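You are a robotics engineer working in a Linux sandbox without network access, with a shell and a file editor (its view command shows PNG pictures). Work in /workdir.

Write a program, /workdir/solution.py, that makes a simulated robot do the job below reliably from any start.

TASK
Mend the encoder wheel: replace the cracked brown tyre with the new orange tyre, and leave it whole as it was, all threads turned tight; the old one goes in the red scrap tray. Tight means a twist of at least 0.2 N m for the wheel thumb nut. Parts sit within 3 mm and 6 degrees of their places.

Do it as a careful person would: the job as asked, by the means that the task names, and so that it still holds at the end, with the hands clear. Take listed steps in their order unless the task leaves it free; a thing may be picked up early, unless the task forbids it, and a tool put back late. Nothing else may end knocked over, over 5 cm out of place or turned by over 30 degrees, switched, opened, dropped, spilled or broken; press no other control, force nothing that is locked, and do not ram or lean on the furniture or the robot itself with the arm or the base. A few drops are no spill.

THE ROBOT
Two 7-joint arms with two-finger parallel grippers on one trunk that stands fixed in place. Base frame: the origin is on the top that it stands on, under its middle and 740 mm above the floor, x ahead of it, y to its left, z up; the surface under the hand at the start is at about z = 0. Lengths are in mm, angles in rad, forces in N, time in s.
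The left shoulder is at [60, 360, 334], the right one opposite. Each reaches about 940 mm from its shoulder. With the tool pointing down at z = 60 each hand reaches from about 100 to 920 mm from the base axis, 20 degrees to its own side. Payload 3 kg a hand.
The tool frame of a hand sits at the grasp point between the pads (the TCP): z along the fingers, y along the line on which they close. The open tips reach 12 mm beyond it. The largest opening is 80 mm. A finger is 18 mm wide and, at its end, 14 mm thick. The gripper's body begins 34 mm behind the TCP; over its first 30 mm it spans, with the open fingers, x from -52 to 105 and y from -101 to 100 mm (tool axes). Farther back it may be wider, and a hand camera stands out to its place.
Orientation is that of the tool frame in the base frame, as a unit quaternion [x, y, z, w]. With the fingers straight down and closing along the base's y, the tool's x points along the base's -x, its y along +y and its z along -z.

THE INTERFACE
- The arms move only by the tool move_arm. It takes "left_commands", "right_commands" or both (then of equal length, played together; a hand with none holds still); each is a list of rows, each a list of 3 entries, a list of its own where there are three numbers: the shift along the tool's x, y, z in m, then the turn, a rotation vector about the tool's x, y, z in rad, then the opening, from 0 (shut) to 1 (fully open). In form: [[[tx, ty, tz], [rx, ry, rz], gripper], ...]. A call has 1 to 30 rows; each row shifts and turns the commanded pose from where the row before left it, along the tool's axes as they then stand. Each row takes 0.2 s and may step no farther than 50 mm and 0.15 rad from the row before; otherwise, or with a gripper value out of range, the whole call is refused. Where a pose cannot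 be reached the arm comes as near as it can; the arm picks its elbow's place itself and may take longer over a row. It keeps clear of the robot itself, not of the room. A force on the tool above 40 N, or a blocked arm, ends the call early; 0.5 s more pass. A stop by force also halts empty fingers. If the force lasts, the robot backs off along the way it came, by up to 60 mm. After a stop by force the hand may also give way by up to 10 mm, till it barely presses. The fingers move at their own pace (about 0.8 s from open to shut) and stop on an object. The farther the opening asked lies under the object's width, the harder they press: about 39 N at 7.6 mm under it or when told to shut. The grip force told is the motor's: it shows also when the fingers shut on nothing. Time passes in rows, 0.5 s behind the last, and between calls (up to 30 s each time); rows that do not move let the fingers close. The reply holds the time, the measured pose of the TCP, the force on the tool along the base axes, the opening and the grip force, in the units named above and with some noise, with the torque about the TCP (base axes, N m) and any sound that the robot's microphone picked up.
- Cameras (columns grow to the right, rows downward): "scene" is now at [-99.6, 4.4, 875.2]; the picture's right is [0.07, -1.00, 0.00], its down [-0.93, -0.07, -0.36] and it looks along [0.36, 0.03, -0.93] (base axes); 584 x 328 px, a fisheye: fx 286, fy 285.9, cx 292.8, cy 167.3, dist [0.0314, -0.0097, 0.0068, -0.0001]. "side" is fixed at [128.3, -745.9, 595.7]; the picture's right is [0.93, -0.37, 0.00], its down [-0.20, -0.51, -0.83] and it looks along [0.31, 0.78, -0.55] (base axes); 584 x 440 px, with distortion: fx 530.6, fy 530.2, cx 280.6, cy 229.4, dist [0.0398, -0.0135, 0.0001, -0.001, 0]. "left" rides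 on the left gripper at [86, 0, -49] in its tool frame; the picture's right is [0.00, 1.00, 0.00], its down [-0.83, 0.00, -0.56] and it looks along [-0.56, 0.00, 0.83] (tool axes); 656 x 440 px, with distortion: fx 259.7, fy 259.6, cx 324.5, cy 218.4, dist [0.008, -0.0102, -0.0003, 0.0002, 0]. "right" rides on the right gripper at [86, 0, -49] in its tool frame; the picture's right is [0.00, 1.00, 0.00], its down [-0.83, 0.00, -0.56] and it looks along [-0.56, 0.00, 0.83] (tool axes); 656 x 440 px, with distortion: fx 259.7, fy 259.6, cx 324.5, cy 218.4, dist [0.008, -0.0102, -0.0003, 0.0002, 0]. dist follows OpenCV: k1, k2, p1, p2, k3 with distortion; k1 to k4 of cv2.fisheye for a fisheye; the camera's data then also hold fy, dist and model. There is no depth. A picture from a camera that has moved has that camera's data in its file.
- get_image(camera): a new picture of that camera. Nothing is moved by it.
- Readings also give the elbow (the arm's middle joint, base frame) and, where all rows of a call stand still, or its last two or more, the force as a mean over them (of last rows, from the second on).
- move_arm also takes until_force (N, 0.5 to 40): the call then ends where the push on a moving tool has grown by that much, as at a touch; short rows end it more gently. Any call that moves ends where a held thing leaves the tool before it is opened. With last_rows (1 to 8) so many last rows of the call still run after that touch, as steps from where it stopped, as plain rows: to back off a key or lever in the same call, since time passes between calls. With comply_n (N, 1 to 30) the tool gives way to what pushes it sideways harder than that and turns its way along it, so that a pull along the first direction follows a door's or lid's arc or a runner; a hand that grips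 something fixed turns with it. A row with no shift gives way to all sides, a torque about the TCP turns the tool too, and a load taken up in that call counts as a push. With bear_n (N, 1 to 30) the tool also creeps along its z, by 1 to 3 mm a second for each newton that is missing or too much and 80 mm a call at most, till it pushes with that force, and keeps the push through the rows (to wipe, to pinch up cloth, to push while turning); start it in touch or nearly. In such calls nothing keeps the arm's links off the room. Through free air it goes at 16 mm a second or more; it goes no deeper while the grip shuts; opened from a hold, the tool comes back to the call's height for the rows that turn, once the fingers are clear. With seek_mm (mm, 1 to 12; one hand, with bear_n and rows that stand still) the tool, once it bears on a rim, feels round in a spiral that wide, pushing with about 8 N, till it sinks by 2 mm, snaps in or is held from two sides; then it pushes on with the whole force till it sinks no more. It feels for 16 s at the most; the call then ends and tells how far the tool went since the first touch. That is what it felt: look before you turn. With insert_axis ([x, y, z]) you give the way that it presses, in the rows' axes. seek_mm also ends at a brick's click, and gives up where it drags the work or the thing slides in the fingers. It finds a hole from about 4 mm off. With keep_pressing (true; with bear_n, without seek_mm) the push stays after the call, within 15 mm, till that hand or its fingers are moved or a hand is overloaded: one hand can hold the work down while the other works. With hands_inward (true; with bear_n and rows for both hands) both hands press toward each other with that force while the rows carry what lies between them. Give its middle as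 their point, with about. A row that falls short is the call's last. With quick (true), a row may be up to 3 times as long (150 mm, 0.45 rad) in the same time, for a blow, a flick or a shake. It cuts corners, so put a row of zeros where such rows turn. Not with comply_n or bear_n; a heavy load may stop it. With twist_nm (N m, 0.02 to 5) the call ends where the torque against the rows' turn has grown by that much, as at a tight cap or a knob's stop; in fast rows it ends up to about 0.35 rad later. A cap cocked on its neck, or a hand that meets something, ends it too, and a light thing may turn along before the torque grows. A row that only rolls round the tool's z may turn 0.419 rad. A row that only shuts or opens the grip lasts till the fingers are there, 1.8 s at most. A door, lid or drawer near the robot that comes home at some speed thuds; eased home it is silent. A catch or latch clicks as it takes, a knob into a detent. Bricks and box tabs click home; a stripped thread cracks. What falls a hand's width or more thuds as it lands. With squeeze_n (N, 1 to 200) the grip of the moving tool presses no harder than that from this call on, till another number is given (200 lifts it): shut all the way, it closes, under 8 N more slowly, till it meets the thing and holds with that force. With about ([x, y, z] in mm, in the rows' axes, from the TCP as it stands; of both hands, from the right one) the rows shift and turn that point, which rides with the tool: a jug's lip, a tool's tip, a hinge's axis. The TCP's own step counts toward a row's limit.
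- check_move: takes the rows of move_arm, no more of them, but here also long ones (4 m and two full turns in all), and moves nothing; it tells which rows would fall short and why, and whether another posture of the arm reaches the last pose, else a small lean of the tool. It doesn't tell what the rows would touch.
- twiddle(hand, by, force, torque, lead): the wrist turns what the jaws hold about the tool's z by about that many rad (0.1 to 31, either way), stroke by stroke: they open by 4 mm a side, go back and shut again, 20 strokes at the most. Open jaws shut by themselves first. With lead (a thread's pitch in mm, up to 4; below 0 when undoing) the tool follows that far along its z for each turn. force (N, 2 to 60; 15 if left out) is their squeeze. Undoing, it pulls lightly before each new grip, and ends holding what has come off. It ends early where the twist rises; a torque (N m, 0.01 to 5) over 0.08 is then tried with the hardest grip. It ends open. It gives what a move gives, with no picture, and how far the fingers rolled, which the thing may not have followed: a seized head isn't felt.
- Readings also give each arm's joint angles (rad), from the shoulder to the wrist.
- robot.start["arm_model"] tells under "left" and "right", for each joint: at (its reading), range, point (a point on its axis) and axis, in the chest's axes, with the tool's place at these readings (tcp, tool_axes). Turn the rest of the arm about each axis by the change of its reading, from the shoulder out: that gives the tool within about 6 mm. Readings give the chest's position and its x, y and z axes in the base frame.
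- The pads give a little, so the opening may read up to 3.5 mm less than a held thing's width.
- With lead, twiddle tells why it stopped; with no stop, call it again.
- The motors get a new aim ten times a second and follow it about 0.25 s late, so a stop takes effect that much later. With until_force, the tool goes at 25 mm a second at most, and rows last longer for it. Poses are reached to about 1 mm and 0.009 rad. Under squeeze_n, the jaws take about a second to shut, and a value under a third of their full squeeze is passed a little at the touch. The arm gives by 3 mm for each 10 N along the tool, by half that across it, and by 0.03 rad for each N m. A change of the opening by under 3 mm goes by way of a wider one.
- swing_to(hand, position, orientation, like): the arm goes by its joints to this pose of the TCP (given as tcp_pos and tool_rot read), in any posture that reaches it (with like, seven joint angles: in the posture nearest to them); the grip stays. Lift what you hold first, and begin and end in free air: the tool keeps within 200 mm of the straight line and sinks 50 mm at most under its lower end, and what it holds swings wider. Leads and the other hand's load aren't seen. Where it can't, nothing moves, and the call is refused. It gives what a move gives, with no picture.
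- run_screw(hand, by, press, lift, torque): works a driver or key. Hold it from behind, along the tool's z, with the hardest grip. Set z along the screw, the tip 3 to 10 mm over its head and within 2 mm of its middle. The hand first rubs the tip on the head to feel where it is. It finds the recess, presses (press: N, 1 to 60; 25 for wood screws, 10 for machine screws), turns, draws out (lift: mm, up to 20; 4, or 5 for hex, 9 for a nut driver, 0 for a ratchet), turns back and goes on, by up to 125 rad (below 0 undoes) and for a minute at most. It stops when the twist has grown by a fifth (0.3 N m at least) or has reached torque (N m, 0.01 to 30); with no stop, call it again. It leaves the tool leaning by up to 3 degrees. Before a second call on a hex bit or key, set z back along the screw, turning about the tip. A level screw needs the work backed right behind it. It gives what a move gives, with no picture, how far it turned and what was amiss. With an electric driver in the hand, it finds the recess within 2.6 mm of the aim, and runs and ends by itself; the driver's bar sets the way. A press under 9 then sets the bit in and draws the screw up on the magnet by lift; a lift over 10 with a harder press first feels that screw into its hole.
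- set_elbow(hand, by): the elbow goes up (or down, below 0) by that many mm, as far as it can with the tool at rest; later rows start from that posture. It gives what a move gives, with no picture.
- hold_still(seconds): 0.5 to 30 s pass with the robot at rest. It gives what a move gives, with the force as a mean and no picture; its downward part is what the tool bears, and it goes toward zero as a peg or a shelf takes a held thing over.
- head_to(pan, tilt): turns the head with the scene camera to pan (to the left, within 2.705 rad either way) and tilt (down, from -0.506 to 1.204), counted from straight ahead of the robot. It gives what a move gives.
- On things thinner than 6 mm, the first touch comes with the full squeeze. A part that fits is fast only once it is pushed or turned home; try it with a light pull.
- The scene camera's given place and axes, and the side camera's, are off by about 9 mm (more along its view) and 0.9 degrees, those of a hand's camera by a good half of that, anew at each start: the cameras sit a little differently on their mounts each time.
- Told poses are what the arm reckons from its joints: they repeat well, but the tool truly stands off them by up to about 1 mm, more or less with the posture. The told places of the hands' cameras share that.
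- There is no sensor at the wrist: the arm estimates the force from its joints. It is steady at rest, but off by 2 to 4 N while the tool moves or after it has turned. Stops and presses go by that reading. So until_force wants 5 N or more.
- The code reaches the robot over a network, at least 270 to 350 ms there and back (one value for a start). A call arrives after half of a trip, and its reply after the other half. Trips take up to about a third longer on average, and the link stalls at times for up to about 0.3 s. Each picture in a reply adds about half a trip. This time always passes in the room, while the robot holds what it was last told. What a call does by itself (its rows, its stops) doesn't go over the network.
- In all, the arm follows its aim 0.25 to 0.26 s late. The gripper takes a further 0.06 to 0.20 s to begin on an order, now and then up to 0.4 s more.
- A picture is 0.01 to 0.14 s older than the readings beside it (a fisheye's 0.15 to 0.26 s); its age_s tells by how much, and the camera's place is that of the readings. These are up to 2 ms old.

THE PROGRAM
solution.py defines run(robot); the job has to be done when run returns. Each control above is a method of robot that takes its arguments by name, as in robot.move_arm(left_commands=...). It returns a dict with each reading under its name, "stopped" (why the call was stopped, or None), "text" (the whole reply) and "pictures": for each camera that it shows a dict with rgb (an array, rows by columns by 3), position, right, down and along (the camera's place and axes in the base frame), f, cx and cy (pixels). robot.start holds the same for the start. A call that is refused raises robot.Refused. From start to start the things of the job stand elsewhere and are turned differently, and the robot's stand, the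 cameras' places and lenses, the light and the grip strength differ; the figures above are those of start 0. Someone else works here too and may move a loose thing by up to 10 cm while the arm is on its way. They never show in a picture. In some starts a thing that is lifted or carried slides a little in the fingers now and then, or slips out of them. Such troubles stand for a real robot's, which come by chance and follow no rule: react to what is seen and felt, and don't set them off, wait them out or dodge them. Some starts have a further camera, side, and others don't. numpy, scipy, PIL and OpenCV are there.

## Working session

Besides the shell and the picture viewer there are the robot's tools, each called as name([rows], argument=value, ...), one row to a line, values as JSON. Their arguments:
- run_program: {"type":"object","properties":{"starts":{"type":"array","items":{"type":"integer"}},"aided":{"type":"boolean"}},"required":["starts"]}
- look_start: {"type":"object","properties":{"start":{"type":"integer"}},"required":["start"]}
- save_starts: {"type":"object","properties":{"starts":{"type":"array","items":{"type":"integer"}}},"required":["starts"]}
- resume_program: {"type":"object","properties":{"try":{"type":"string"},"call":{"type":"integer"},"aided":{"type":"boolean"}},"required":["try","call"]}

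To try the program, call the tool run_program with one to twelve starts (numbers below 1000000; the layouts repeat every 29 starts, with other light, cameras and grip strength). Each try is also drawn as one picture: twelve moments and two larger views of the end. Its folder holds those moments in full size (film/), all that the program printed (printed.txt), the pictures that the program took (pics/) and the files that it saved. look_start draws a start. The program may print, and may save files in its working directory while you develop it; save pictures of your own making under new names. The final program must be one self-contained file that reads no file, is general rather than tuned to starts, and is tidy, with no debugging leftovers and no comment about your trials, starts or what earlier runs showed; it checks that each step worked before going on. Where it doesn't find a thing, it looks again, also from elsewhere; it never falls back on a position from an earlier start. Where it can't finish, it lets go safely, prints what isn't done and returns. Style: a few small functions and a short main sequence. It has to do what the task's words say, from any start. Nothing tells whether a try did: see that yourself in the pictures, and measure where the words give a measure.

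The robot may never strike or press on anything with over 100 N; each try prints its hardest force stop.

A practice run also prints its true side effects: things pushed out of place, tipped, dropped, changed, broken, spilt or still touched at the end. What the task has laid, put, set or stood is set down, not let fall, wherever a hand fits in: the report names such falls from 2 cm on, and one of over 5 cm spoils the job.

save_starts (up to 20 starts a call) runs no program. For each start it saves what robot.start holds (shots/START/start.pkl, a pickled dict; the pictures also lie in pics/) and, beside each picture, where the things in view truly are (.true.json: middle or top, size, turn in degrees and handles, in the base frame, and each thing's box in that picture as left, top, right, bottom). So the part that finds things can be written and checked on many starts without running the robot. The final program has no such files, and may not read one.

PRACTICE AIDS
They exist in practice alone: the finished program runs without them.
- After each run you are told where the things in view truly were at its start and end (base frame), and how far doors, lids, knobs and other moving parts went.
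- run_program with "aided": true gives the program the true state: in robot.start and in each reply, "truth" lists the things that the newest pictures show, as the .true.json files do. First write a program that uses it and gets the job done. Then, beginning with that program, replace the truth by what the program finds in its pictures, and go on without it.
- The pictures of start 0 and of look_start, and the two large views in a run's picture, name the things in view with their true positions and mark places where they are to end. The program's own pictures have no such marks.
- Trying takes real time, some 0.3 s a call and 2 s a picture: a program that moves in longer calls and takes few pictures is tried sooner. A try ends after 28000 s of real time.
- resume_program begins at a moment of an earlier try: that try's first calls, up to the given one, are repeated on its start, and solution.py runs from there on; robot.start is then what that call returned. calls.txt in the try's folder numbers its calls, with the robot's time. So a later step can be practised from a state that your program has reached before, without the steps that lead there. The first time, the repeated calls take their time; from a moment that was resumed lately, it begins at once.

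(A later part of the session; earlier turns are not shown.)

```bash
cd /workdir && cat src/2_hands.py
```

```text
# ---------------------------------------------------------------- the hands

TRAVEL_HEIGHT = 150.0
REACH = (310.0, 780.0)
WRIST_MIDDLE = -0.785


class Trouble(Exception):
    """A step did not work out."""


def pointing_down(yaw, pitch=0.0):
    return Rotation.from_euler("yz", (np.pi + pitch, yaw))


def heading(turn):
    x, y, _ = turn.apply(LEFT)
    return np.arctan2(-x, y)


def wrapped(angle):
    return (angle + np.pi) % (2 * np.pi) - np.pi


def raised(pose, by):
    return Frame(pose.origin + by * UP, pose.turn)


def at_height(pose, height):
    return raised(pose, height - pose.origin[2])


def difference(a, b):
    """How far two poses are apart; a turn counts as the way of a point 60 mm out."""
    return np.linalg.norm(a.origin - b.origin) + 60 * (a.turn.inv() * b.turn).magnitude()


class Hand:
    """One arm with its gripper and camera. load is (part, its lie in the tool's frame) or None."""

    def __init__(self, robot, side):
        self.robot, self.side = robot, side
        self.sign = 1 if side == "left" else -1
        self.shoulder = np.array([60.0, 360.0 * self.sign, 0.0])
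        self.gate = Frame(np.array([300.0, 620.0 * self.sign, 480.0]), pointing_down(0))
        self.berth = Frame(np.array([-210.0, 780.0 * self.sign, 480.0]), pointing_down(1.4 * self.sign))
        self.mount, self.load, self.opening = None, None, 80.0
        self.backdrop = np.empty((0, 3))
        self.read(robot.start)

    def read(self, reply):
        self.pose = Frame(np.array(reply[f"{self.side}_tcp_pos"]), Rotation.from_quat(reply[f"{self.side}_tool_rot"]))
        self.width, self.joints = reply[f"{self.side}_gripper_width"], reply[f"{self.side}_joint angles"]
        if self.load and self.width < 8:
            name, self.load = self.load[0].name, None
            raise Trouble(f"the {name} slipped out of the fingers")
        return reply.get("stopped")

    def look(self):
        reply = self.robot.get_image(camera=self.side)
        return View(reply["pictures"][self.side], np.zeros(6) if self.mount is None else self.mount)

    def polar(self, point):
        x, y, z = point - self.shoulder
        return np.array([np.hypot(x, y), np.arctan2(y, x), z])

    def margin(self, point):
        """How far a point lies inside the ring that this hand reaches from above."""
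        distance = apart(point, self.shoulder)
        return np.minimum(distance - REACH[0], REACH[1] - distance)

    def strain(self, pose):
        """Zero for a pose that the arm takes with ease, more the nearer it comes to its limits."""
        wrist = pose.origin - 210 * pose.turn.apply(UP)
        roll = wrapped(self.sign * (heading(pose.turn) - self.polar(wrist)[1]) - WRIST_MIDDLE)
        return 100 * max(abs(roll) - 2.4, 0) + max(-self.margin(wrist), 0)

    def rows(self, poses, step, turn_step=0.13):
        """Rows that swing round the shoulder through these poses and keep the wrist within its range."""
        rows, wrist = [], self.joints[6] - WRIST_MIDDLE
        for start, goal in zip([self.pose, *poses], poses):
            way = self.polar(goal.origin) - self.polar(start.origin)
            wind = wrapped(wrist + self.sign * (heading(goal.turn) - heading(start.turn) - way[1])) - wrist
            wrist, spin = wrist + wind, self.sign * wind + way[1]
            lean = ((yawed(spin) * start.turn).inv() * goal.turn).as_rotvec()
            count = max(np.linalg.norm(goal.origin - start.origin) / step, (abs(spin) + np.linalg.norm(lean)) / turn_step)
            t = np.linspace(0, 1, int(count) + 2)[:, None]
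            radius, bearing, height = (self.polar(start.origin) + t * way).T
            points = np.column_stack([radius * np.cos(bearing), radius * np.sin(bearing), height])
            turns = Rotation.from_rotvec(t * spin * UP) * start.turn * Rotation.from_rotvec(t * lean)
            shifts = turns[:-1].inv().apply(np.diff(points, axis=0)) / 1000
            rolls = (turns[:-1].inv() * turns[1:]).as_rotvec()
            rows += [[shift.tolist(), roll.tolist(), self.opening / 80] for shift, roll in zip(shifts, rolls)]
        return rows

    def play(self, rows, **options):
        """Play rows; returns why they were stopped, or None."""
        for first in range(0, len(rows), 30):
            stopped = self.read(self.robot.move_arm(**{f"{self.side}_commands": rows[first:first + 30]}, **options))
            if stopped:
                return stopped
        return None

    def go(self, goal, step=30.0):
        """Move through free air and make sure of arriving."""
        for _ in range(3):
            stopped = self.play(self.rows([goal], step))
            if stopped or difference(goal, self.pose) < 2.5:
                break
        if stopped or difference(goal, self.pose) > 6:
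            raise Trouble(f"the {self.side} hand did not get to {goal.origin.round()}: {stopped or 'out of reach'}")

    def feel(self, goal, step, force=7):
        """Move slowly till the tool touches something; returns how many mm were left along the tool."""
        self.play(self.rows([goal], step), until_force=force)
        return abs((goal.origin - self.pose.origin) @ goal.turn.apply(UP))

    def route(self, goal):
        """Poses that lead up, across and down to a goal, clear of the backdrop and the robot; or None."""
        passed = apart(self.backdrop[:, None], np.linspace(self.pose.origin, goal.origin, 15)).min(axis=1) < 135
        height = max(TRAVEL_HEIGHT, goal.origin[2], self.pose.origin[2], *self.backdrop[passed, 2] + 40)
        up, over = at_height(self.pose, height), at_height(goal, height)
        for via in (up, Frame(over.origin, up.turn), Frame(up.origin, over.turn)):
            rows = self.rows([up, via, over, goal], 120, 0.6)
            if "fall short" not in self.robot.check_move(**{f"{self.side}_commands": rows})["text"]:
                return [up, via, over, goal]
        return None

    def travel(self, goal):
        if difference(goal, self.pose) < 4:
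            return
        route = self.route(goal)
        if not route:
            raise Trouble(f"the {self.side} hand has no way to {goal.origin.round()}")
        for pose in route:
            if difference(pose, self.pose) > 4:
                self.go(pose)

    def rise(self, height=TRAVEL_HEIGHT):
        if self.pose.origin[2] < height - 3:
            self.go(at_height(self.pose, height), step=12 if self.load else 30)

    def wound_up(self):
        return max(abs(self.joints[2]), abs(self.joints[4])) > 1.2

    def unwind(self):
        """Swing to the arm's plain posture, high above the bench."""
        self.play(self.rows([at_height(self.pose, max(self.pose.origin[2], 380))], 25))
        place = self.shoulder + yawed(-0.7 * self.sign).apply([360, 0, 460])
        self.read(self.robot.swing_to(hand=self.side, position=place.tolist(), like=[0.7, -0.7, 0, 2.3, 0, 1.5, 0.7],
                                      orientation=pointing_down(0).as_quat().tolist()))

    def parked(self):
        return difference(self.berth, self.pose) < 20

    def park(self):
        if not self.parked():
            if not self.route(self.gate):
                self.unwind()
            self.travel(self.gate)
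            self.go(self.berth, step=40)

    def come_in(self):
        if self.parked():
            self.go(self.gate, step=40)
            self.unwind()

    def jaws(self, opening, squeeze=200):
        self.opening, self.load = min(opening, 80.0), None
        self.play([[[0, 0, 0], [0, 0, 0], self.opening / 80]], squeeze_n=squeeze)

    def clasp(self, part, squeeze=200):
        self.jaws(0, squeeze)
        if all(abs(self.width - 2 * drum[0]) > 4 for drum in part.drums):
            raise Trouble(f"the fingers did not close round the {part.name}")

    def note_load(self, part, lie):
        back = self.pose.turn.inv()
        self.load = part, Lie(back.apply(lie.centre - self.pose.origin), back.apply(lie.axis))

    def let_go(self):
        """Take the push off what the hand has set down, open, and draw back."""
        self.go(raised(self.pose, 0.7))
        self.jaws(self.width + 10)
        self.go(raised(self.pose, 35), step=10)

    def roll(self, angle, step, lead=0.0, **options):
        """Turn about the fingers' axis, clockwise from behind, following a thread; returns why it stopped, or None."""
        count = int(abs(angle) / step) + 1
        row = [[0, 0, lead / 1000 * angle / count / (2 * np.pi)], [0, 0, angle / count], self.opening / 80]
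        return self.play([row] * count, **options)


# ---------------------------------------------------------------- choosing poses

def column(x, y, radius, top, bottom=0):
    """Points that fill an upright cylinder."""
    rings = product(np.arange(radius, 0, -25), np.linspace(0, 2 * np.pi, 32), np.arange(top, bottom, -20))
    return np.array([(x + r * np.cos(angle), y + r * np.sin(angle), z) for r, angle, z in rings])


ROBOT_BODY = np.vstack([column(0, 0, 55, 400)]
                       + [column(60, y, *size) for y in (360, -360) for size in ((90, 260), (120, 400, 260))])
WHEEL_BODY = np.vstack([column(0, 0, 28, 88), column(0, 0, 14, 112), column(50, 0, 12, 82),
                        column(0, 34, 14, 34), column(0, -34, 14, 34), grid(8 * UP, 45, 75, 7.5).reshape(-1, 3)])
YAWS = np.radians(np.arange(-180, 180, 15))


def backdrop(view, wheel):
    """Points that fill what stands behind the wheel: broad things count as steep and tall."""
    tall = (broad(view, BENCH) & (BENCH[..., 0] > wheel.origin[0] + 100))[::8, ::8]
    heights = 3 * 8 * CELL * np.cumsum(tall, axis=0) * tall
    return np.vstack([BENCH[::8, ::8][heights > z] + z * UP for z in range(20, 300, 45)])


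def clutter(view, wheel, centre, spare):
    """Points on top of the low things round a place, but for a radius to spare."""
    tower = cv2.convexHull(view.project(wheel.origin + wheel.turn.apply(WHEEL_BODY)).astype(np.int32))
    others = cv2.fillConvexPoly(cv2.blur(1 - view.masks["mat"], (5, 5)), tower, 0)
    points = grid(centre * FLAT + 12 * UP, 140, 140, 5)
    tops = points + np.where(view.shows("red", points) > 0.5, TRAY_SIZE[2] - 12, 4)[..., None] * UP
    return tops[(sample(others, view.project(points)) > 0.6) & (apart(points, centre) > spare)]


def clearance(pose, opening, points):
    """Least gap between the hand at a pose and these points; below zero they overlap."""
    gap = opening / 2
    boxes = np.array([((-9, gap, -34), (9, gap + 17, 12)), ((-10, gap, -34), (10, gap + 26, -8)),
                      ((-52, -101, -110), (52, 101, -34)), ((0, -35, -110), (110, 35, -48)),
                      ((-55, -55, -300), (55, 55, -110))])
    local = pose.turn.inv().apply(points[apart(points, pose.origin) < 300] - pose.origin)[:, None]
    local[..., 1] = np.abs(local[..., 1])
    return np.maximum(boxes[:, 0] - local, local - boxes[:, 1]).max(axis=-1).min(initial=99)


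def best_pose(hand, choices, opening, points):
    """Of (cost, pose) choices, a cheap one that is clear of the points and that the arm can get to."""
    def badness(choice):
        gap = clearance(choice[1], opening, points)
        return choice[0] + hand.strain(choice[1]) - min(gap, 20) - 3 * min(gap, 0)

    for _, pose in sorted(choices, key=badness)[:60]:
        if hand.route(pose):
            return pose
    raise Trouble(f"the {hand.side} hand finds no clear way")


def vantage(hand, place, height, yaw, points):
    """A pose from which the hand's camera sees a place."""
    choices = [(0.15 * np.hypot(*back) + 6 * abs(extra),
                Frame(place * FLAT + yawed(yaw + extra).apply([*back, height]), pointing_down(yaw + extra)))
               for back in product((0, -50, -100, -150), (-100, -50, 0, 50, 100)) for extra in YAWS[::3]]
    return best_pose(hand, choices, 80, points)


def grip_pose(part, lie, turn):
    """The fingers take an upright part by its top drum, any other by its widest, and stay off the bench."""
    (_, bottom, top), height = (part.drums[-1], part.grip) if tilt(lie) < 0.7 else (max(part.drums), 3.0)
    tips = -turn.apply([(9, 0, 12), (-9, 0, 12)])[:, 2].min()
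    point = lie.centre + (bottom + top) / 2 * lie.axis
    return at_height(Frame(point, turn), max(point[2] + height - 12, 1.2) + tips)


def grip_choices(part, lie):
    """Grips across the part, the cheaper the straighter they hold it."""
    for yaw, pitch in product(YAWS, (0, -0.3, -0.48, -0.6, 0.45, 0.7, 0.9)):
        turn = pointing_down(yaw, pitch)
        _, across, along = turn.inv().apply(lie.axis)
        yield 4 * abs(yaw) + 15 * bool(pitch) + 15 * abs(pitch) + 100 * abs(across) + 70 * along, grip_pose(part, lie, turn)


def slant(hand):
    """The pitch of the tool at which its load is upright."""
    x, _, z = hand.load[1].axis
    return np.arctan2(x, -z)


def carrying_pose(hand, centre, yaw):
    """The pose that holds the load as flat as the hand can, with its middle at a point."""
    pitch = np.clip(wrapped(2 * slant(hand) - 0.3) / 2 + 0.15, -0.5, 0.9)
    turn = pointing_down(yaw, pitch if abs(pitch) > 0.04 else 0.0)
    return Frame(centre - turn.apply(hand.load[1].centre), turn)


def free_spots(view, hands, wheel):
    """(cost, place) of spots on the bare mat near the wheel, with room all round and within easy reach."""
    points = grid(wheel.origin, 200, 260, CELL)
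    room = CELL * ndimage.distance_transform_edt(ndimage.uniform_filter(view.shows("mat", points), 5) > 0.55)
    distance = apart(points, wheel.origin)
    hazards = [wheel.origin[0] + 50 - points[..., 0], apart(points, UP) - 190, *(hand.margin(points) for hand in hands)]
    scores = np.minimum(room, 65) - 0.15 * np.abs(distance - 135) + 0.3 * np.minimum(hazards, 0).sum(axis=0)
    scores[room < 30] = -np.inf
    return [(-spot[2], spot * FLAT) for spot in peaks(scores, np.dstack([points[..., :2], scores]), -60)[:4]]
```

```bash
cd /workdir && sed -n 1,330p src/3_job.py
```

```text
# ---------------------------------------------------------------- the steps

STROKE = 3.8
MEETING = np.array([400.0, 0.0, 480.0])


def lie_in_hand(hand):
    """(how the held part lies, the view that shows it); parts may slide in the fingers."""
    (part, known), (origin, turn), view = hand.load, hand.pose, hand.look()
    guess = Lie(origin + turn.apply(known.centre * (1, 0, 1)), turn.apply(unit(known.axis * (1, 0, 1))))
    (near, quality), (far, rival) = (
        fit_part(view, part, guess, turn.apply(np.diag([slide, 1.5, slide])), turn.apply([(0.08, 0, 0), (0, swing, 0)]))
        for slide, swing in ((3, 0.12), (10, 0.6)))
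    lie = guess if max(quality, rival) < 0.6 * part.least else far if rival > 1.15 * quality else near
    hand.note_load(part, lie)
    return lie, view


def facing_inward(hand, pose, back=0.0):
    """A pose from above, swung about the meeting point till the tool points at the other hand."""
    swing = Rotation.from_rotvec(-hand.sign * np.pi / 2 * AHEAD)
    return Frame(MEETING + swing.apply(raised(pose, back).origin - MEETING), swing * pose.turn)


def hand_over(giver, taker):
    """Pass a part that is held upside down to the other hand, which then holds it upright."""
    part = giver.load[0]
    lie_in_hand(giver)
    offer = carrying_pose(giver, MEETING, -giver.sign * 0.75 * np.pi)
    grip = grip_pose(part, Lie(MEETING, UP), pointing_down(-taker.sign * 0.25 * np.pi))
    giver.unwind()
    giver.travel(facing_inward(giver, offer))
    taker.jaws(55)
    taker.travel(taker.gate)
    taker.travel(facing_inward(taker, grip, back=70))
    taker.feel(facing_inward(taker, grip), step=4)
    taker.clasp(part)
    taker.note_load(part, Lie(MEETING, taker.sign * LEFT))
    giver.jaws(80)
    giver.go(facing_inward(giver, offer, back=70), step=10)


class Job:
    """What is known of the bench, and the steps that work on it."""

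    def __init__(self, robot):
        self.robot = robot
        self.hands = [Hand(robot, "right"), Hand(robot, "left")]
        self.hand = self.hands[0]
        self.wheel = self.tray = self.fixtures = None
        self.scene_error = np.zeros(3)
        self.places = {}
        self.troubles = 0
        self.tight = False

    # ------------------------------------------------------------ getting to know the bench

    def scene_views(self):
        """Views of the whole bench, with the hands out of the way."""
        for hand in self.hands:
            hand.park()
        for pan in (0.0, 0.6, -0.6):
            self.robot.head_to(pan=pan, tilt=1.2)
            self.robot.hold_still(seconds=0.5)
            yield View(self.robot.get_image(camera="scene")["pictures"]["scene"], np.zeros(6))

    def survey(self):
        for view in self.scene_views():
            rough, tray, tyres = find_wheel(view), find_tray(view), sightings(view, NEW_TYRE)
            if rough and tray and tyres:
                break
        else:
            raise Trouble("the wheel, the tray and the new tyre are not all in sight")
        self.wheel = rough
        self.hands.sort(key=lambda hand: -hand.margin(np.array([rough.origin, tyres[0]])).min())
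        self.use()
        self.scene_error = rough.origin - self.wheel.origin
        self.tray = Frame(tray.origin - self.scene_error, tray.turn)
        self.places = {part: self.seat(part).centre for part in (NUT, PLATE, OLD_TYRE)}
        self.places[NEW_TYRE] = tyres[0] - self.scene_error
        for hand in self.hands:
            hand.backdrop = backdrop(view, rough) - self.scene_error
        self.fixtures = np.vstack([ROBOT_BODY, self.hand.backdrop, self.wheel.origin + self.wheel.turn.apply(WHEEL_BODY)])

    def seat(self, part, gap=0.0):
        return Lie(self.wheel.origin + (part.seat + gap) * UP, UP)

    def over_wheel(self, height, yaw=0.0, aside=0 * UP):
        return Frame(self.wheel.origin + height * UP + aside, self.wheel.turn * pointing_down(yaw))

    def other_hand(self):
        return self.hands[self.hand is self.hands[0]]

    def use(self, *points):
        """Bring in the hand that is loaded, or else best reaches the wheel and these points; park the other."""
        def merit(hand):
            return bool(hand.load), min(*hand.margin(np.array([self.wheel.origin, *points])), -5)

        self.hand = hand = max(self.hands, key=merit)
        self.other_hand().park()
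        hand.come_in()
        if hand.mount is None:
            self.calibrate(hand)
        return hand

    def calibrate(self, hand):
        """Measure the wheel's place and the mount of the hand's camera from several sides."""
        outward = unit(self.wheel.origin - hand.shoulder) * max(15 - hand.margin(self.wheel.origin), 0)
        hand.travel(self.over_wheel(250, 0, outward + 30 * AHEAD))
        views = [hand.look()]
        if not self.places:
            self.wheel = find_wheel(views[0]) or self.wheel
        for height, yaw, ahead in ((230, 2.4, 30), (150, 3.0, 0), (170, 0.7, 30), (190, 0, 50), (140, 0, 0)):
            hand.go(self.over_wheel(height, -hand.sign * yaw, outward + ahead * AHEAD))
            views.append(hand.look())
        result = fit_mount(views, self.wheel, with_nut=not self.places)
        if not result:
            raise Trouble("the bolts of the wheel's base are not seen")
        hand.mount, self.wheel = result

    # ------------------------------------------------------------ finding loose things

    def in_the_open(self, places):
        """Those of the places that are not within the robot, the backdrop or the wheel's housing."""
        return [place for place in places if 30 < (distance := apart(place, self.wheel.origin)) < 500
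                and (distance < 110 or np.linalg.norm(self.fixtures - place, axis=1).min() > 14)]

    def lookouts(self, place, spot):
        """(place, height, yaw) from which to look for a thing, likeliest first; spot finds it in a scene view."""
        yaw = wrapped(1.9 * self.troubles)
        yield from ((place, TRAVEL_HEIGHT, yaw), (place, 230.0, yaw), (place, 230.0, yaw + np.pi))
        for view in self.scene_views():
            places = self.in_the_open(seen - self.scene_error for seen in spot(view))
            yield from product(places[:3], [TRAVEL_HEIGHT], [yaw])
        yield from product(self.wheel.origin + np.outer((0, 200, -200), LEFT), [180.0], (0.0, 2.1, -2.1))

    def look_at(self, place, height, yaw):
        hand = self.use(place)
        hand.rise()
        if hand.wound_up() and not hand.load:
            hand.unwind()
        hand.travel(vantage(hand, place, height, yaw, self.fixtures))
        return hand.look()

    def find(self, part):
        """(how the part lies, a view from close above that shows it)."""
        for place, height, yaw in self.lookouts(self.places[part], lambda view: sightings(view, part)):
            for _ in range(3):
                view = self.look_at(place, height, yaw)
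                places = [self.seat(part, 8).centre, place, *self.in_the_open(sightings(view, part))[:5]]
                lie = lie_among(view, part, sorted(places, key=lambda other: np.linalg.norm(other - place)))
                if not lie:
                    break
                if apart(lie.centre, place) < 30 and height == TRAVEL_HEIGHT:
                    self.places[part] = lie.centre
                    return lie, view
                place, height = lie.centre, TRAVEL_HEIGHT
        raise Trouble(f"the {part.name} is nowhere to be seen")

    def locate_tray(self):
        for lookout in self.lookouts(self.tray.origin, lambda view: (find_tray(view) or ())[:1]):
            tray = find_tray(self.look_at(*lookout))
            if tray:
                self.tray = tray
                return
        raise Trouble("the tray is nowhere to be seen")

    # ------------------------------------------------------------ taking and putting

    def pick_up(self, part, lie, view):
        hand = self.use(lie.centre, self.tray.origin) if part is OLD_TYRE else self.hand
        radius, on_stud = max(part.drums)[0], apart(lie.centre, self.wheel.origin) < 6 and tilt(lie) < 0.3
        opening, turn = min(2 * radius + 18, 80), self.over_wheel(0).turn
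        if not on_stud:
            around = np.vstack([self.fixtures, clutter(view, self.wheel, lie.centre, radius + 12)])
            turn = best_pose(hand, grip_choices(part, lie), opening, around).turn
        hand.jaws(opening)
        hand.travel(raised(grip_pose(part, lie, turn), 45))
        for height in (22, 0):
            lie = lie_near(hand.look(), part, lie)
            if not lie:
                raise Trouble(f"the {part.name} has moved")
            if self.seated(part, lie):
                lie = self.seat(part)
            if hand.feel(raised(grip_pose(part, lie, turn), height), step=4) > 6:
                raise Trouble(f"the fingers met something on their way to the {part.name}")
        if part is NUT and on_stud:
            lie = self.unscrew()
        else:
            hand.clasp(part)
        hand.note_load(part, lie)
        hand.go(raised(hand.pose, 20), step=4)
        hand.rise()

    def set_down(self, spots, yaws, around):
        """Lower the load onto the best of these (cost, place) spots till it touches, and let go."""
        hand, part = self.hand, self.hand.load[0]
        choices = [(cost + 4 * abs(yaw), carrying_pose(hand, spot + 8 * UP, yaw)) for cost, spot in spots for yaw in yaws]
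        pose = best_pose(hand, choices, hand.width + 10, around)
        spot, yaw = pose.origin + pose.turn.apply(hand.load[1].centre) - 8 * UP, heading(pose.turn)
        hand.travel(raised(pose, 45))
        lie_in_hand(hand)
        axis = carrying_pose(hand, spot, yaw).turn.apply(hand.load[1].axis)
        self.places[part] = spot + underside(part, axis) * UP
        pose = carrying_pose(hand, self.places[part], yaw)
        hand.feel(raised(pose, 8), step=5)
        if hand.feel(raised(pose, -4), step=1) > 14:
            raise Trouble(f"something is in the way of the {part.name}")
        hand.let_go()

    def put_aside(self):
        for height, yaw in ((TRAVEL_HEIGHT, 0.0), (250.0, np.pi)):
            view = self.look_at(self.wheel.origin, height, yaw)
            spots = free_spots(view, self.hands, self.wheel)
            if spots:
                return self.set_down(spots, YAWS, np.vstack([self.fixtures, clutter(view, self.wheel, spots[0][1], 0)]))
        raise Trouble("there is no free spot on the mat")

    def scrap(self):
        self.locate_tray()
        spots = [(1.2 * abs(x), self.tray.origin + self.tray.turn.apply([x, 0, 4])) for x in (0, -12, 12)]
        self.set_down(spots, wrapped(heading(self.tray.turn) + np.array([0, np.pi])), self.fixtures)

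    def line_up(self, height, offset):
        """Steer the load's middle over the wheel's axis, by pictures that show both."""
        hand = self.hand
        for _ in range(5):
            lie, view = lie_in_hand(hand)
            if abs(slant(hand)) > 0.35:
                raise Trouble(f"the {hand.load[0].name} has turned in the fingers")
            aim = wheel_in(view, self.wheel) * FLAT + height * UP + offset
            if apart(lie.centre, aim) < 0.55 and abs(lie.centre[2] - height) < 1.5 and tilt(lie) < 0.08:
                return
            hand.go(carrying_pose(hand, aim, heading(self.wheel.turn)), step=4)

    def put_on(self):
        """Lower the load over the hub or stud till it sits, and let go."""
        hand, part = self.hand, self.hand.load[0]
        rest = self.seat(part, THREAD_LENGTH if part is NUT else 0).centre
        hand.travel(self.over_wheel(TRAVEL_HEIGHT))
        for offset in np.array([0 * UP, 0 * UP, AHEAD, -AHEAD, LEFT, -LEFT, 2 * AHEAD, -2 * AHEAD]):
            self.line_up(part.entry + underside(part, UP) + 3, offset)
            start = hand.pose
            depth = (start.origin + start.turn.apply(hand.load[1].centre) - rest)[2]
            if hand.feel(raised(start, -depth - 3), step=1) < 3 + 2:
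                self.places[part] = rest
                return hand.let_go()
            hand.go(start, step=4)
        raise Trouble(f"the {part.name} does not go on")

    # ------------------------------------------------------------ the thumb nut

    def nut_gap(self):
        """How far the nut stands above its seat."""
        lie, _ = fit_part(self.hand.look(), NUT, self.seat(NUT, 7), np.diag([1.0, 1.0, 10]), crowd=20)
        return lie.centre[2] - NUT.seat

    def regrip_nut(self, direction):
        """Open, wind the wrist back for a stroke and take the nut, hard if it is near its seat; returns its gap."""
        hand = self.hand
        hand.jaws(42)
        hand.roll(hand.sign * (hand.joints[6] - WRIST_MIDDLE) - direction * STROKE / 2, 0.4)
        gap = self.nut_gap()
        hand.go(grip_pose(NUT, self.seat(NUT, max(gap, 0)), pointing_down(heading(hand.pose.turn))))
        hand.clasp(NUT, squeeze=200 if gap < 1.5 else 20)
        return gap

    def unscrew(self):
        """Turn the nut back till a light pull brings it off the stud; returns how it then lies."""
        hand, self.tight = self.hand, False
        for _ in range(25):
            gap = self.regrip_nut(-1)
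            hand.roll(-STROKE, 0.2, THREAD_PITCH, twist_nm=1.0)
            if gap > THREAD_LENGTH - 1.5:
                hand.clasp(NUT)
                start = hand.pose
                if hand.feel(raised(start, 8), step=1.5, force=12) < 1.5 and (gap := self.nut_gap()) > THREAD_LENGTH + 3:
                    return self.seat(NUT, gap)
                hand.feel(start, step=1.5, force=15)
        raise Trouble("the thumb nut does not come off")

    def screw_on(self):
        """Set the nut on the stud and turn it down, till it twice refuses at once twice the twist asked."""
        self.put_on()
        hand, refusals = self.hand, 0
        for _ in range(30):
            down = self.regrip_nut(1) < 1.5
            start = heading(hand.pose.turn)
            stopped = hand.roll(STROKE, 0.13 if down else 0.2, THREAD_PITCH, twist_nm=(2 if down else 3) * TIGHT)
            refusals = refusals + 1 if down and stopped and abs(wrapped(heading(hand.pose.turn) - start)) < 0.7 else 0
            if refusals == 2:
                self.tight = True
                return
        raise Trouble("the thumb nut does not come tight")

    # ------------------------------------------------------------ bringing a part to its place

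    def off_wheel(self, part, lie):
        return lie.centre[2] < 45

    def in_tray(self, part, lie):
        if not self.off_wheel(part, lie):
            return False
        self.locate_tray()
        inside = np.abs(self.tray.turn.inv().apply(lie.centre - self.tray.origin))[:2] < TRAY_SIZE[:2] / 2 - 22
        return inside.all() and tilt(lie) < 0.35

    def seated(self, part, lie):
        return np.linalg.norm(lie.centre - self.seat(part).centre) < 4.5 and tilt(lie) < np.radians(6)

    def fastened(self, part, lie):
        return self.tight and self.seated(part, lie)

    def free_hands(self):
        """Put down whatever is still held, open the fingers and draw them back."""
        for hand in self.hands:
            if not hand.load and hand.opening < 40:
                hand.jaws(max(hand.width + 14, 42))
        if any(hand.load for hand in self.hands):
            self.put_aside()
        self.hand.rise()

    def bring(self, part, put, arrived):
        """Carry a part till it is seen to have arrived. One held aslant is laid down and taken anew."""
        self.troubles = 0
        for _ in range(15):
            try:
                self.free_hands()
```

```bash
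cd /workdir && sed -n 331,700p src/3_job.py
```

```text
                lie, view = self.find(part)
                if arrived(part, lie):
                    return
                self.pick_up(part, lie, view)
                if abs(slant(self.hand)) < 0.25:
                    put()
                elif abs(slant(self.hand)) > np.pi - 0.5:
                    hand_over(self.hand, self.other_hand())
            except (Trouble, self.robot.Refused) as trouble:
                print(f"Trouble: {trouble}")
                self.troubles += 1
                if self.hand.width < 8:
                    below = at_height(self.hand.pose, 12).origin
                    self.places[part] = below if self.in_the_open([below]) else self.seat(part).centre
        raise Trouble(f"too many troubles with the {part.name}")


def run(robot):
    job = Job(robot)
    steps = [
        ("find the things", job.survey),
        ("unscrew the thumb nut", lambda: job.bring(NUT, job.put_aside, job.off_wheel)),
        ("take off the side plate", lambda: job.bring(PLATE, job.put_aside, job.off_wheel)),
        ("put the old tyre in the tray", lambda: job.bring(OLD_TYRE, job.scrap, job.in_tray)),
        ("put on the new tyre", lambda: job.bring(NEW_TYRE, job.put_on, job.seated)),
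        ("put back the side plate", lambda: job.bring(PLATE, job.put_on, job.seated)),
        ("screw the thumb nut tight", lambda: job.bring(NUT, job.screw_on, job.fastened)),
        ("see that the old tyre is still in the tray", lambda: job.bring(OLD_TYRE, job.scrap, job.in_tray)),
        ("move the hands clear", lambda: job.hand.rise(300)),
    ]
    for done, (_, step) in enumerate(steps):
        try:
            step()
        except (Trouble, robot.Refused) as trouble:
            print(f"Stopped: {trouble}. Not done: " + "; ".join(name for name, _ in steps[done:]))
            with suppress(Trouble, robot.Refused):
                job.free_hands()
            return
    print("The wheel has its new tyre, the nut is tight, and the old tyre is in the tray.")
```

```bash
cd /workdir && cat dev/lg.sh dev/debug.py; ls runs | tail -12; W=200 dev/lg.sh 024_start8 270 420 'FOUND|DROP|PRINT|FIT' | head -70
```

```text
#!/bin/bash
# lg.sh run from to [pattern]
sed -e 's/stops so far: \([0-9]*\), the hardest at/S\1/' -e "s/{'by': //; s/'force': //; s/'torque': //; s/'lead': //; s/{'until_force': /uf/; s/{'squeeze_n': /sq/; s/move_arm/mv/; s/(right hand)//; s/(left hand)//; s/the force on the tool changed by.*/touch/; s/; the commanded pose is now the measured one//; s/\.0,/,/g; s/\.0\]/]/g; s/  */ /g" /workdir/runs/$1/log.txt | grep -v " pic " | awk -v a=$2 -v b=$3 '$1>=a && $1<=b' | grep -E "${4:-.}" | cut -c1-${W:-190}


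# ================= development logging =================
import pickle as _pk, time as _time, traceback as _tb, sys as _sys
np.set_printoptions(suppress=True, precision=2, linewidth=200)
_N = {'thumb nut':'wheel thumb nut','side plate':'blue side plate','old tyre':'cracked brown tyre','new tyre':'new orange tyre'}
_S = {'truth': [], 'n': 0, 'clock': 0, 'fits': []}
_LOG = open('log.txt', 'w')
def _log(*a):
    _LOG.write('%d %.0f ' % (_S['n'], _S['clock']) + ' '.join(str(x) for x in a) + '\n'); _LOG.flush()
import builtins as _b
def print(*a):
    _log('PRINT', *a); _b.print(_S['n'], *a)
class _R:
    def __init__(s, r): s.r = r; s.start = r.start; s.Refused = r.Refused
    def __getattr__(s, k):
        f = getattr(s.r, k)
        def g(**a):
            _S['n'] += 1
            rep = f(**a)
            _S['clock'] = rep.get('clock', _S['clock'])
            if k == 'get_image':
                _S['truth'] = rep.get('truth') or []; _S['pic'] = _S['n']
                for p in rep['pictures'].values(): p['_n'] = _S['n']; p['_cam'] = a['camera']; p['_truth'] = _S['truth']
                _log('pic', a['camera'])
            elif k == 'check_move':
                if 'every row' not in rep['text']: _log(k, rep['text'][:130])
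            else:
                side = a.get('hand') or ('left' if 'left_commands' in a else 'right')
                R = Rotation.from_quat(rep[side + '_tool_rot'])
                extra = [l for l in rep['text'].split('\n') if not l.startswith(('left', 'right', 'chest', 'head', 'clock', 'mean'))]
                _log(k, side[0], len(a.get(side + '_commands', [])), {x: y for x, y in a.items() if 'comm' not in x and x != 'hand'} or '', rep[side + '_tcp_pos'], 'yaw %.2f' % heading(R), R.apply(UP)[:2], 'w', rep[side + '_gripper_width'], 'g', rep[side + '_grip_force'], 'F', rep[side + '_contact_force'], 'Tz', rep[side + '_torque'][2], 'j', np.array(rep[side + '_joint angles']).round(1), *extra)
            return rep
        return g
_fit_part = fit_part
def fit_part(views, part, guess, *a, **k):
    lie, q = _fit_part(views, part, guess, *a, **k)
    v = views[-1] if isinstance(views, list) else views
    t = [t for t in v.picture['_truth'] if t['name'] == _N[part.name]]
    who = _sys._getframe(1).f_code.co_name + '<' + _sys._getframe(2).f_code.co_name
    _log('FIT', who, part.name, lie.centre, np.degrees(np.arcsin(lie.axis[:2])).round(), 'up' if lie.axis[2] > 0 else 'DOWN', 'q %.2f' % q, *(('TRUE', t[0]['centre'], t[0]['tilt'], t[0]['yaw'], 'err', (lie.centre - t[0]['centre']).round(1)) if t else ()))
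    _S['fits'].append(dict(n=v.picture['_n'], cam=v.picture['_cam'], origin=v.origin, axes=v.axes, part=part.name, who=who, guess=tuple(guess), args=a, lie=tuple(lie), q=q, truth=t and t[0]))
    return lie, q
_fit_mount = fit_mount
def fit_mount(views, wheel, **k):
    r = _fit_mount(views, wheel, **k)
    _log('MOUNT', [v.picture['_n'] for v in views], wheel.origin, *((r[0][:3], r[0][3:] * 1000, r[1].origin, heading(r[1].turn), [len(find_bolts(v, r[1], 2)) for v in views], np.std(np.concatenate([bolt_misses(v, r[1], find_bolts(v, r[1], 2)) for v in views]))) if r else ('FAILED',)))
    _S.setdefault('mounts', []).append(dict(n=[v.picture['_n'] for v in views], cam=views[0].picture['_cam'], mount=r and r[0], wheel=r and r[1].origin, yaw=r and heading(r[1].turn)))
    return r
_wheel_in = wheel_in
def wheel_in(view, wheel):
    r = _wheel_in(view, wheel); _log('AXIS', r); return r
_find_tray = find_tray
def find_tray(view):
    r = _find_tray(view); _log('TRAY', r and (r.origin, heading(r.turn)), [(t['centre'], t['yaw']) for t in view.picture['_truth'] if t['name'] == 'red scrap tray']); return r
_best_pose = best_pose
def best_pose(hand, choices, opening, points):
    t = _time.process_time(); r = _best_pose(hand, choices, opening, points)
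    _log('POSE', _sys._getframe(1).f_code.co_name, hand.side, r.origin, 'yaw %.2f' % heading(r.turn), r.turn.apply(UP), 'clear %.0f strain %.0f cpu %.1f' % (clearance(r, opening, points), hand.strain(r), _time.process_time() - t)); return r
def _wrap(name):
    f = getattr(Job, name)
    def g(self, *a, **k):
        _log('>>>', name, *[x.name for x in a if isinstance(x, Part)]); return f(self, *a, **k)
    setattr(Job, name, g)
for _k in [k for k in vars(Job) if not k.startswith('_') and k not in ('seat', 'over_wheel', 'use', 'other_hand', 'seated', 'off_wheel', 'nut_gap', 'lookouts', 'regrip_nut', 'in_the_open')]: _wrap(_k)
_run = run
def run(robot):
    try:
        _run(_R(robot))
    except Exception:
        print(_tb.format_exc())
    _pk.dump({k: _S.get(k) for k in ('fits', 'mounts')}, open('fits.pkl', 'wb'))
022_start5
022_start7
022_start9
023_start7
024_start12
024_start13
024_start15
024_start16
024_start18
024_start19
024_start7
024_start8
286 451 FIT fit_any_way<lie_near new tyre [307.56 383.71 8.74] [0. 0.] up q 0.58 TRUE [307, 384, 8] 0 -11.0 err [ 0.6 -0.3 0.7]
286 451 FIT fit_any_way<lie_near new tyre [307.57 383.71 8.46] [ 0. -1.] up q 0.58 TRUE [307, 384, 8] 0 -11.0 err [ 0.6 -0.3 0.5]
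288 453 FIT fit_any_way<lie_near new tyre [307.75 383.57 8.37] [0. 0.] up q 0.61 TRUE [307, 384, 8] 0 -11.0 err [ 0.7 -0.4 0.4]
288 453 FIT fit_any_way<lie_near new tyre [307.74 384.15 8.19] [ 0. -1.] up q 0.61 TRUE [307, 384, 8] 0 -11.0 err [0.7 0.2 0.2]
299 470 PRINT DROP new tyre [226. 113. 149.]
300 472 PRINT Trouble: the new tyre slipped out of the fingers
308 488 FIT fit_any_way<lie_among new tyre [218.04 107.16 85.14] [0. 0.] up q 0.19 TRUE [217, 108, 85] 28 -65.0 err [ 1. -0.8 0.1]
308 488 FIT fit_any_way<lie_among new tyre [217.54 108.77 85.11] [-10. 25.] up q 0.52 TRUE [217, 108, 85] 28 -65.0 err [0.5 0.8 0.1]
308 488 FIT fit_any_way<lie_among new tyre [220.55 109.59 69.15] [ 36. -36.] DOWN q 0.12 TRUE [217, 108, 85] 28 -65.0 err [ 3.6 1.6 -15.9]
308 488 FIT fit_any_way<lie_among new tyre [219.85 105.95 81.61] [-20. 67.] up q 0.19 TRUE [217, 108, 85] 28 -65.0 err [ 2.9 -2.1 -3.4]
308 488 FIT fit_any_way<lie_among new tyre [218.05 107.14 85.17] [0. 0.] up q 0.19 TRUE [217, 108, 85] 28 -65.0 err [ 1.1 -0.9 0.2]
308 488 FIT fit_any_way<lie_among new tyre [217.55 108.78 85.1 ] [-10. 25.] up q 0.52 TRUE [217, 108, 85] 28 -65.0 err [0.5 0.8 0.1]
308 488 FIT fit_any_way<lie_among new tyre [215.12 111.87 86.85] [ 52. -35.] DOWN q 0.12 TRUE [217, 108, 85] 28 -65.0 err [-1.9 3.9 1.9]
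308 488 FIT fit_any_way<lie_among new tyre [219.88 105.84 81.71] [-20. 67.] up q 0.19 TRUE [217, 108, 85] 28 -65.0 err [ 2.9 -2.2 -3.3]
308 488 FIT fit_any_way<lie_among new tyre [203.31 151.2 28.8 ] [0. 0.] up q 0.17 TRUE [217, 108, 85] 28 -65.0 err [-13.7 43.2 -56.2]
308 488 FIT fit_any_way<lie_among new tyre [204.85 167.93 20.01] [ 6. 33.] up q 0.27 TRUE [217, 108, 85] 28 -65.0 err [-12.2 59.9 -65. ]
308 488 FIT fit_any_way<lie_among new tyre [226.99 161.26 10.86] [73. -7.] up q 0.16 TRUE [217, 108, 85] 28 -65.0 err [ 10. 53.3 -74.1]
308 488 FIT fit_any_way<lie_among new tyre [202.42 174.52 20.67] [-29. 60.] up q 0.24 TRUE [217, 108, 85] 28 -65.0 err [-14.6 66.5 -64.3]
308 488 FIT fit_any_way<lie_among new tyre [182.67 172.8 -4.8 ] [0. 0.] up q 0.19 TRUE [217, 108, 85] 28 -65.0 err [-34.3 64.8 -89.8]
308 488 FIT fit_any_way<lie_among new tyre [190.95 152.24 25.86] [-6. 14.] up q 0.27 TRUE [217, 108, 85] 28 -65.0 err [-26.1 44.2 -59.1]
308 488 FIT fit_any_way<lie_among new tyre [166.98 168.85 28.8 ] [ 31. -42.] DOWN q 0.18 TRUE [217, 108, 85] 28 -65.0 err [-50. 60.8 -56.2]
308 488 FIT fit_any_way<lie_among new tyre [188.47 159.27 28.8 ] [-18. 70.] up q 0.24 TRUE [217, 108, 85] 28 -65.0 err [-28.5 51.3 -56.2]
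308 488 FOUND new tyre [218. 109. 85.] tilt 28 TRUE ([217, 108, 85], 28)
314 494 FIT fit_any_way<lie_near new tyre [218.55 107.03 85.01] [0. 0.] up q 0.17 TRUE [217, 108, 85] 28 -65.0 err [ 1.5 -1. 0. ]
314 494 FIT fit_any_way<lie_near new tyre [217.86 108.5 85.72] [-10. 26.] up q 0.50 TRUE [217, 108, 85] 28 -65.0 err [0.9 0.5 0.7]
316 496 FIT fit_any_way<lie_near new tyre [218.53 107.09 83.44] [0. 0.] up q 0.10 TRUE [217, 108, 85] 28 -65.0 err [ 1.5 -0.9 -1.6]
316 496 FIT fit_any_way<lie_near new tyre [217.35 108.55 85.03] [-10. 25.] up q 0.44 TRUE [217, 108, 85] 28 -65.0 err [0.3 0.6 0. ]
329 517 FIT <genexpr><lie_in_hand new tyre [222.9 -32.55 54.68] [-0. 2.] up q 0.34 TRUE [222, -32, 54] 1 -68.0 err [ 0.9 -0.5 0.7]
329 517 FIT <genexpr><lie_in_hand new tyre [222.91 -32.55 54.68] [-0. 2.] up q 0.34 TRUE [222, -32, 54] 1 -68.0 err [ 0.9 -0.6 0.7]
331 522 PRINT Trouble: something is in the way of the new tyre
341 538 FIT <genexpr><lie_in_hand new tyre [221.71 -31.58 52.8 ] [0. 1.] up q 0.34 TRUE [221, -31, 52] 1 -68.0 err [ 0.7 -0.6 0.8]
341 538 FIT <genexpr><lie_in_hand new tyre [221.72 -31.58 52.8 ] [0. 1.] up q 0.34 TRUE [221, -31, 52] 1 -68.0 err [ 0.7 -0.6 0.8]
343 543 PRINT Trouble: something is in the way of the new tyre
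355 561 FIT <genexpr><lie_in_hand new tyre [219.82 -25.6 54.35] [0. 1.] up q 0.33 TRUE [218, -25, 54] 1 -83.0 err [ 1.8 -0.6 0.4]
355 561 FIT <genexpr><lie_in_hand new tyre [220.05 -25.64 54.36] [0. 1.] up q 0.33 TRUE [218, -25, 54] 1 -83.0 err [ 2.1 -0.6 0.4]
358 571 PRINT Trouble: something is in the way of the new tyre
368 586 FIT <genexpr><lie_in_hand new tyre [221.16 -31.55 53.54] [0. 1.] up q 0.34 TRUE [220, -31, 53] 1 -68.0 err [ 1.2 -0.5 0.5]
368 586 FIT <genexpr><lie_in_hand new tyre [221.17 -31.55 53.54] [0. 1.] up q 0.34 TRUE [220, -31, 53] 1 -68.0 err [ 1.2 -0.5 0.5]
370 591 PRINT Trouble: something is in the way of the new tyre
380 607 FIT <genexpr><lie_in_hand new tyre [221.92 -30.74 53.01] [1. 1.] up q 0.33 TRUE [221, -30, 53] 1 -69.0 err [ 0.9 -0.7 0. ]
380 607 FIT <genexpr><lie_in_hand new tyre [221.92 -30.74 53.01] [1. 1.] up q 0.33 TRUE [221, -30, 53] 1 -69.0 err [ 0.9 -0.7 0. ]
382 612 PRINT Trouble: something is in the way of the new tyre
393 629 FIT <genexpr><lie_in_hand new tyre [221.44 -30.67 52.07] [1. 1.] up q 0.34 TRUE [220, -30, 52] 1 -69.0 err [ 1.4 -0.7 0.1]
393 629 FIT <genexpr><lie_in_hand new tyre [221.44 -30.69 52.07] [1. 1.] up q 0.34 TRUE [220, -30, 52] 1 -69.0 err [ 1.4 -0.7 0.1]
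403 646 FIT fit_any_way<lie_among new tyre [219.54 -28.7 11.55] [0. 0.] up q 0.64 TRUE [220, -30, 8] 0 -69.0 err [-0.5 1.3 3.6]
403 646 FIT fit_any_way<lie_among new tyre [220.18 -28.87 10.46] [-2. 0.] up q 0.64 TRUE [220, -30, 8] 0 -69.0 err [0.2 1.1 2.5]
403 646 FIT fit_any_way<lie_among new tyre [223.31 -30.06 11.97] [ 40. -13.] DOWN q 0.56 TRUE [220, -30, 8] 0 -69.0 err [ 3.3 -0.1 4. ]
403 646 FIT fit_any_way<lie_among new tyre [223.32 -30.65 7.98] [-30. 45.] up q 0.47 TRUE [220, -30, 8] 0 -69.0 err [ 3.3 -0.6 -0. ]
403 646 FOUND new tyre [220. -29. 12.] tilt 0 TRUE ([220, -30, 8], 0)
409 651 FIT fit_any_way<lie_near new tyre [219.71 -29.48 9.9 ] [0. 0.] up q 0.58 TRUE [220, -30, 8] 0 -69.0 err [-0.3 0.5 1.9]
409 651 FIT fit_any_way<lie_near new tyre [220.18 -29.56 9.15] [-2. 0.] up q 0.59 TRUE [220, -30, 8] 0 -69.0 err [0.2 0.4 1.2]
411 654 FIT fit_any_way<lie_near new tyre [219.74 -29.43 9.36] [0. 0.] up q 0.56 TRUE [220, -30, 8] 0 -69.0 err [-0.3 0.6 1.4]
411 654 FIT fit_any_way<lie_near new tyre [220.25 -29.58 8.85] [-1. -0.] up q 0.57 TRUE [220, -30, 8] 0 -69.0 err [0.3 0.4 0.9]
412 656 PRINT Trouble: the fingers met something on their way to the new tyre
417 660 FIT fit_any_way<lie_among new tyre [219.74 -30.53 11.53] [0. 0.] up q 0.64 TRUE [220, -30, 8] 0 -69.0 err [-0.3 -0.5 3.5]
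417 660 FIT fit_any_way<lie_among new tyre [220.35 -30.04 10.3 ] [-2. -1.] up q 0.65 TRUE [220, -30, 8] 0 -69.0 err [ 0.3 -0. 2.3]
417 660 FIT fit_any_way<lie_among new tyre [222.69 -27.78 12.1 ] [33. 27.] DOWN q 0.55 TRUE [220, -30, 8] 0 -69.0 err [2.7 2.2 4.1]
417 660 FIT fit_any_way<lie_among new tyre [222.74 -27.71 11.83] [30. 31.] DOWN q 0.54 TRUE [220, -30, 8] 0 -69.0 err [2.7 2.3 3.8]
417 660 FOUND new tyre [220. -31. 12.] tilt 0 TRUE ([220, -30, 8], 0)
```

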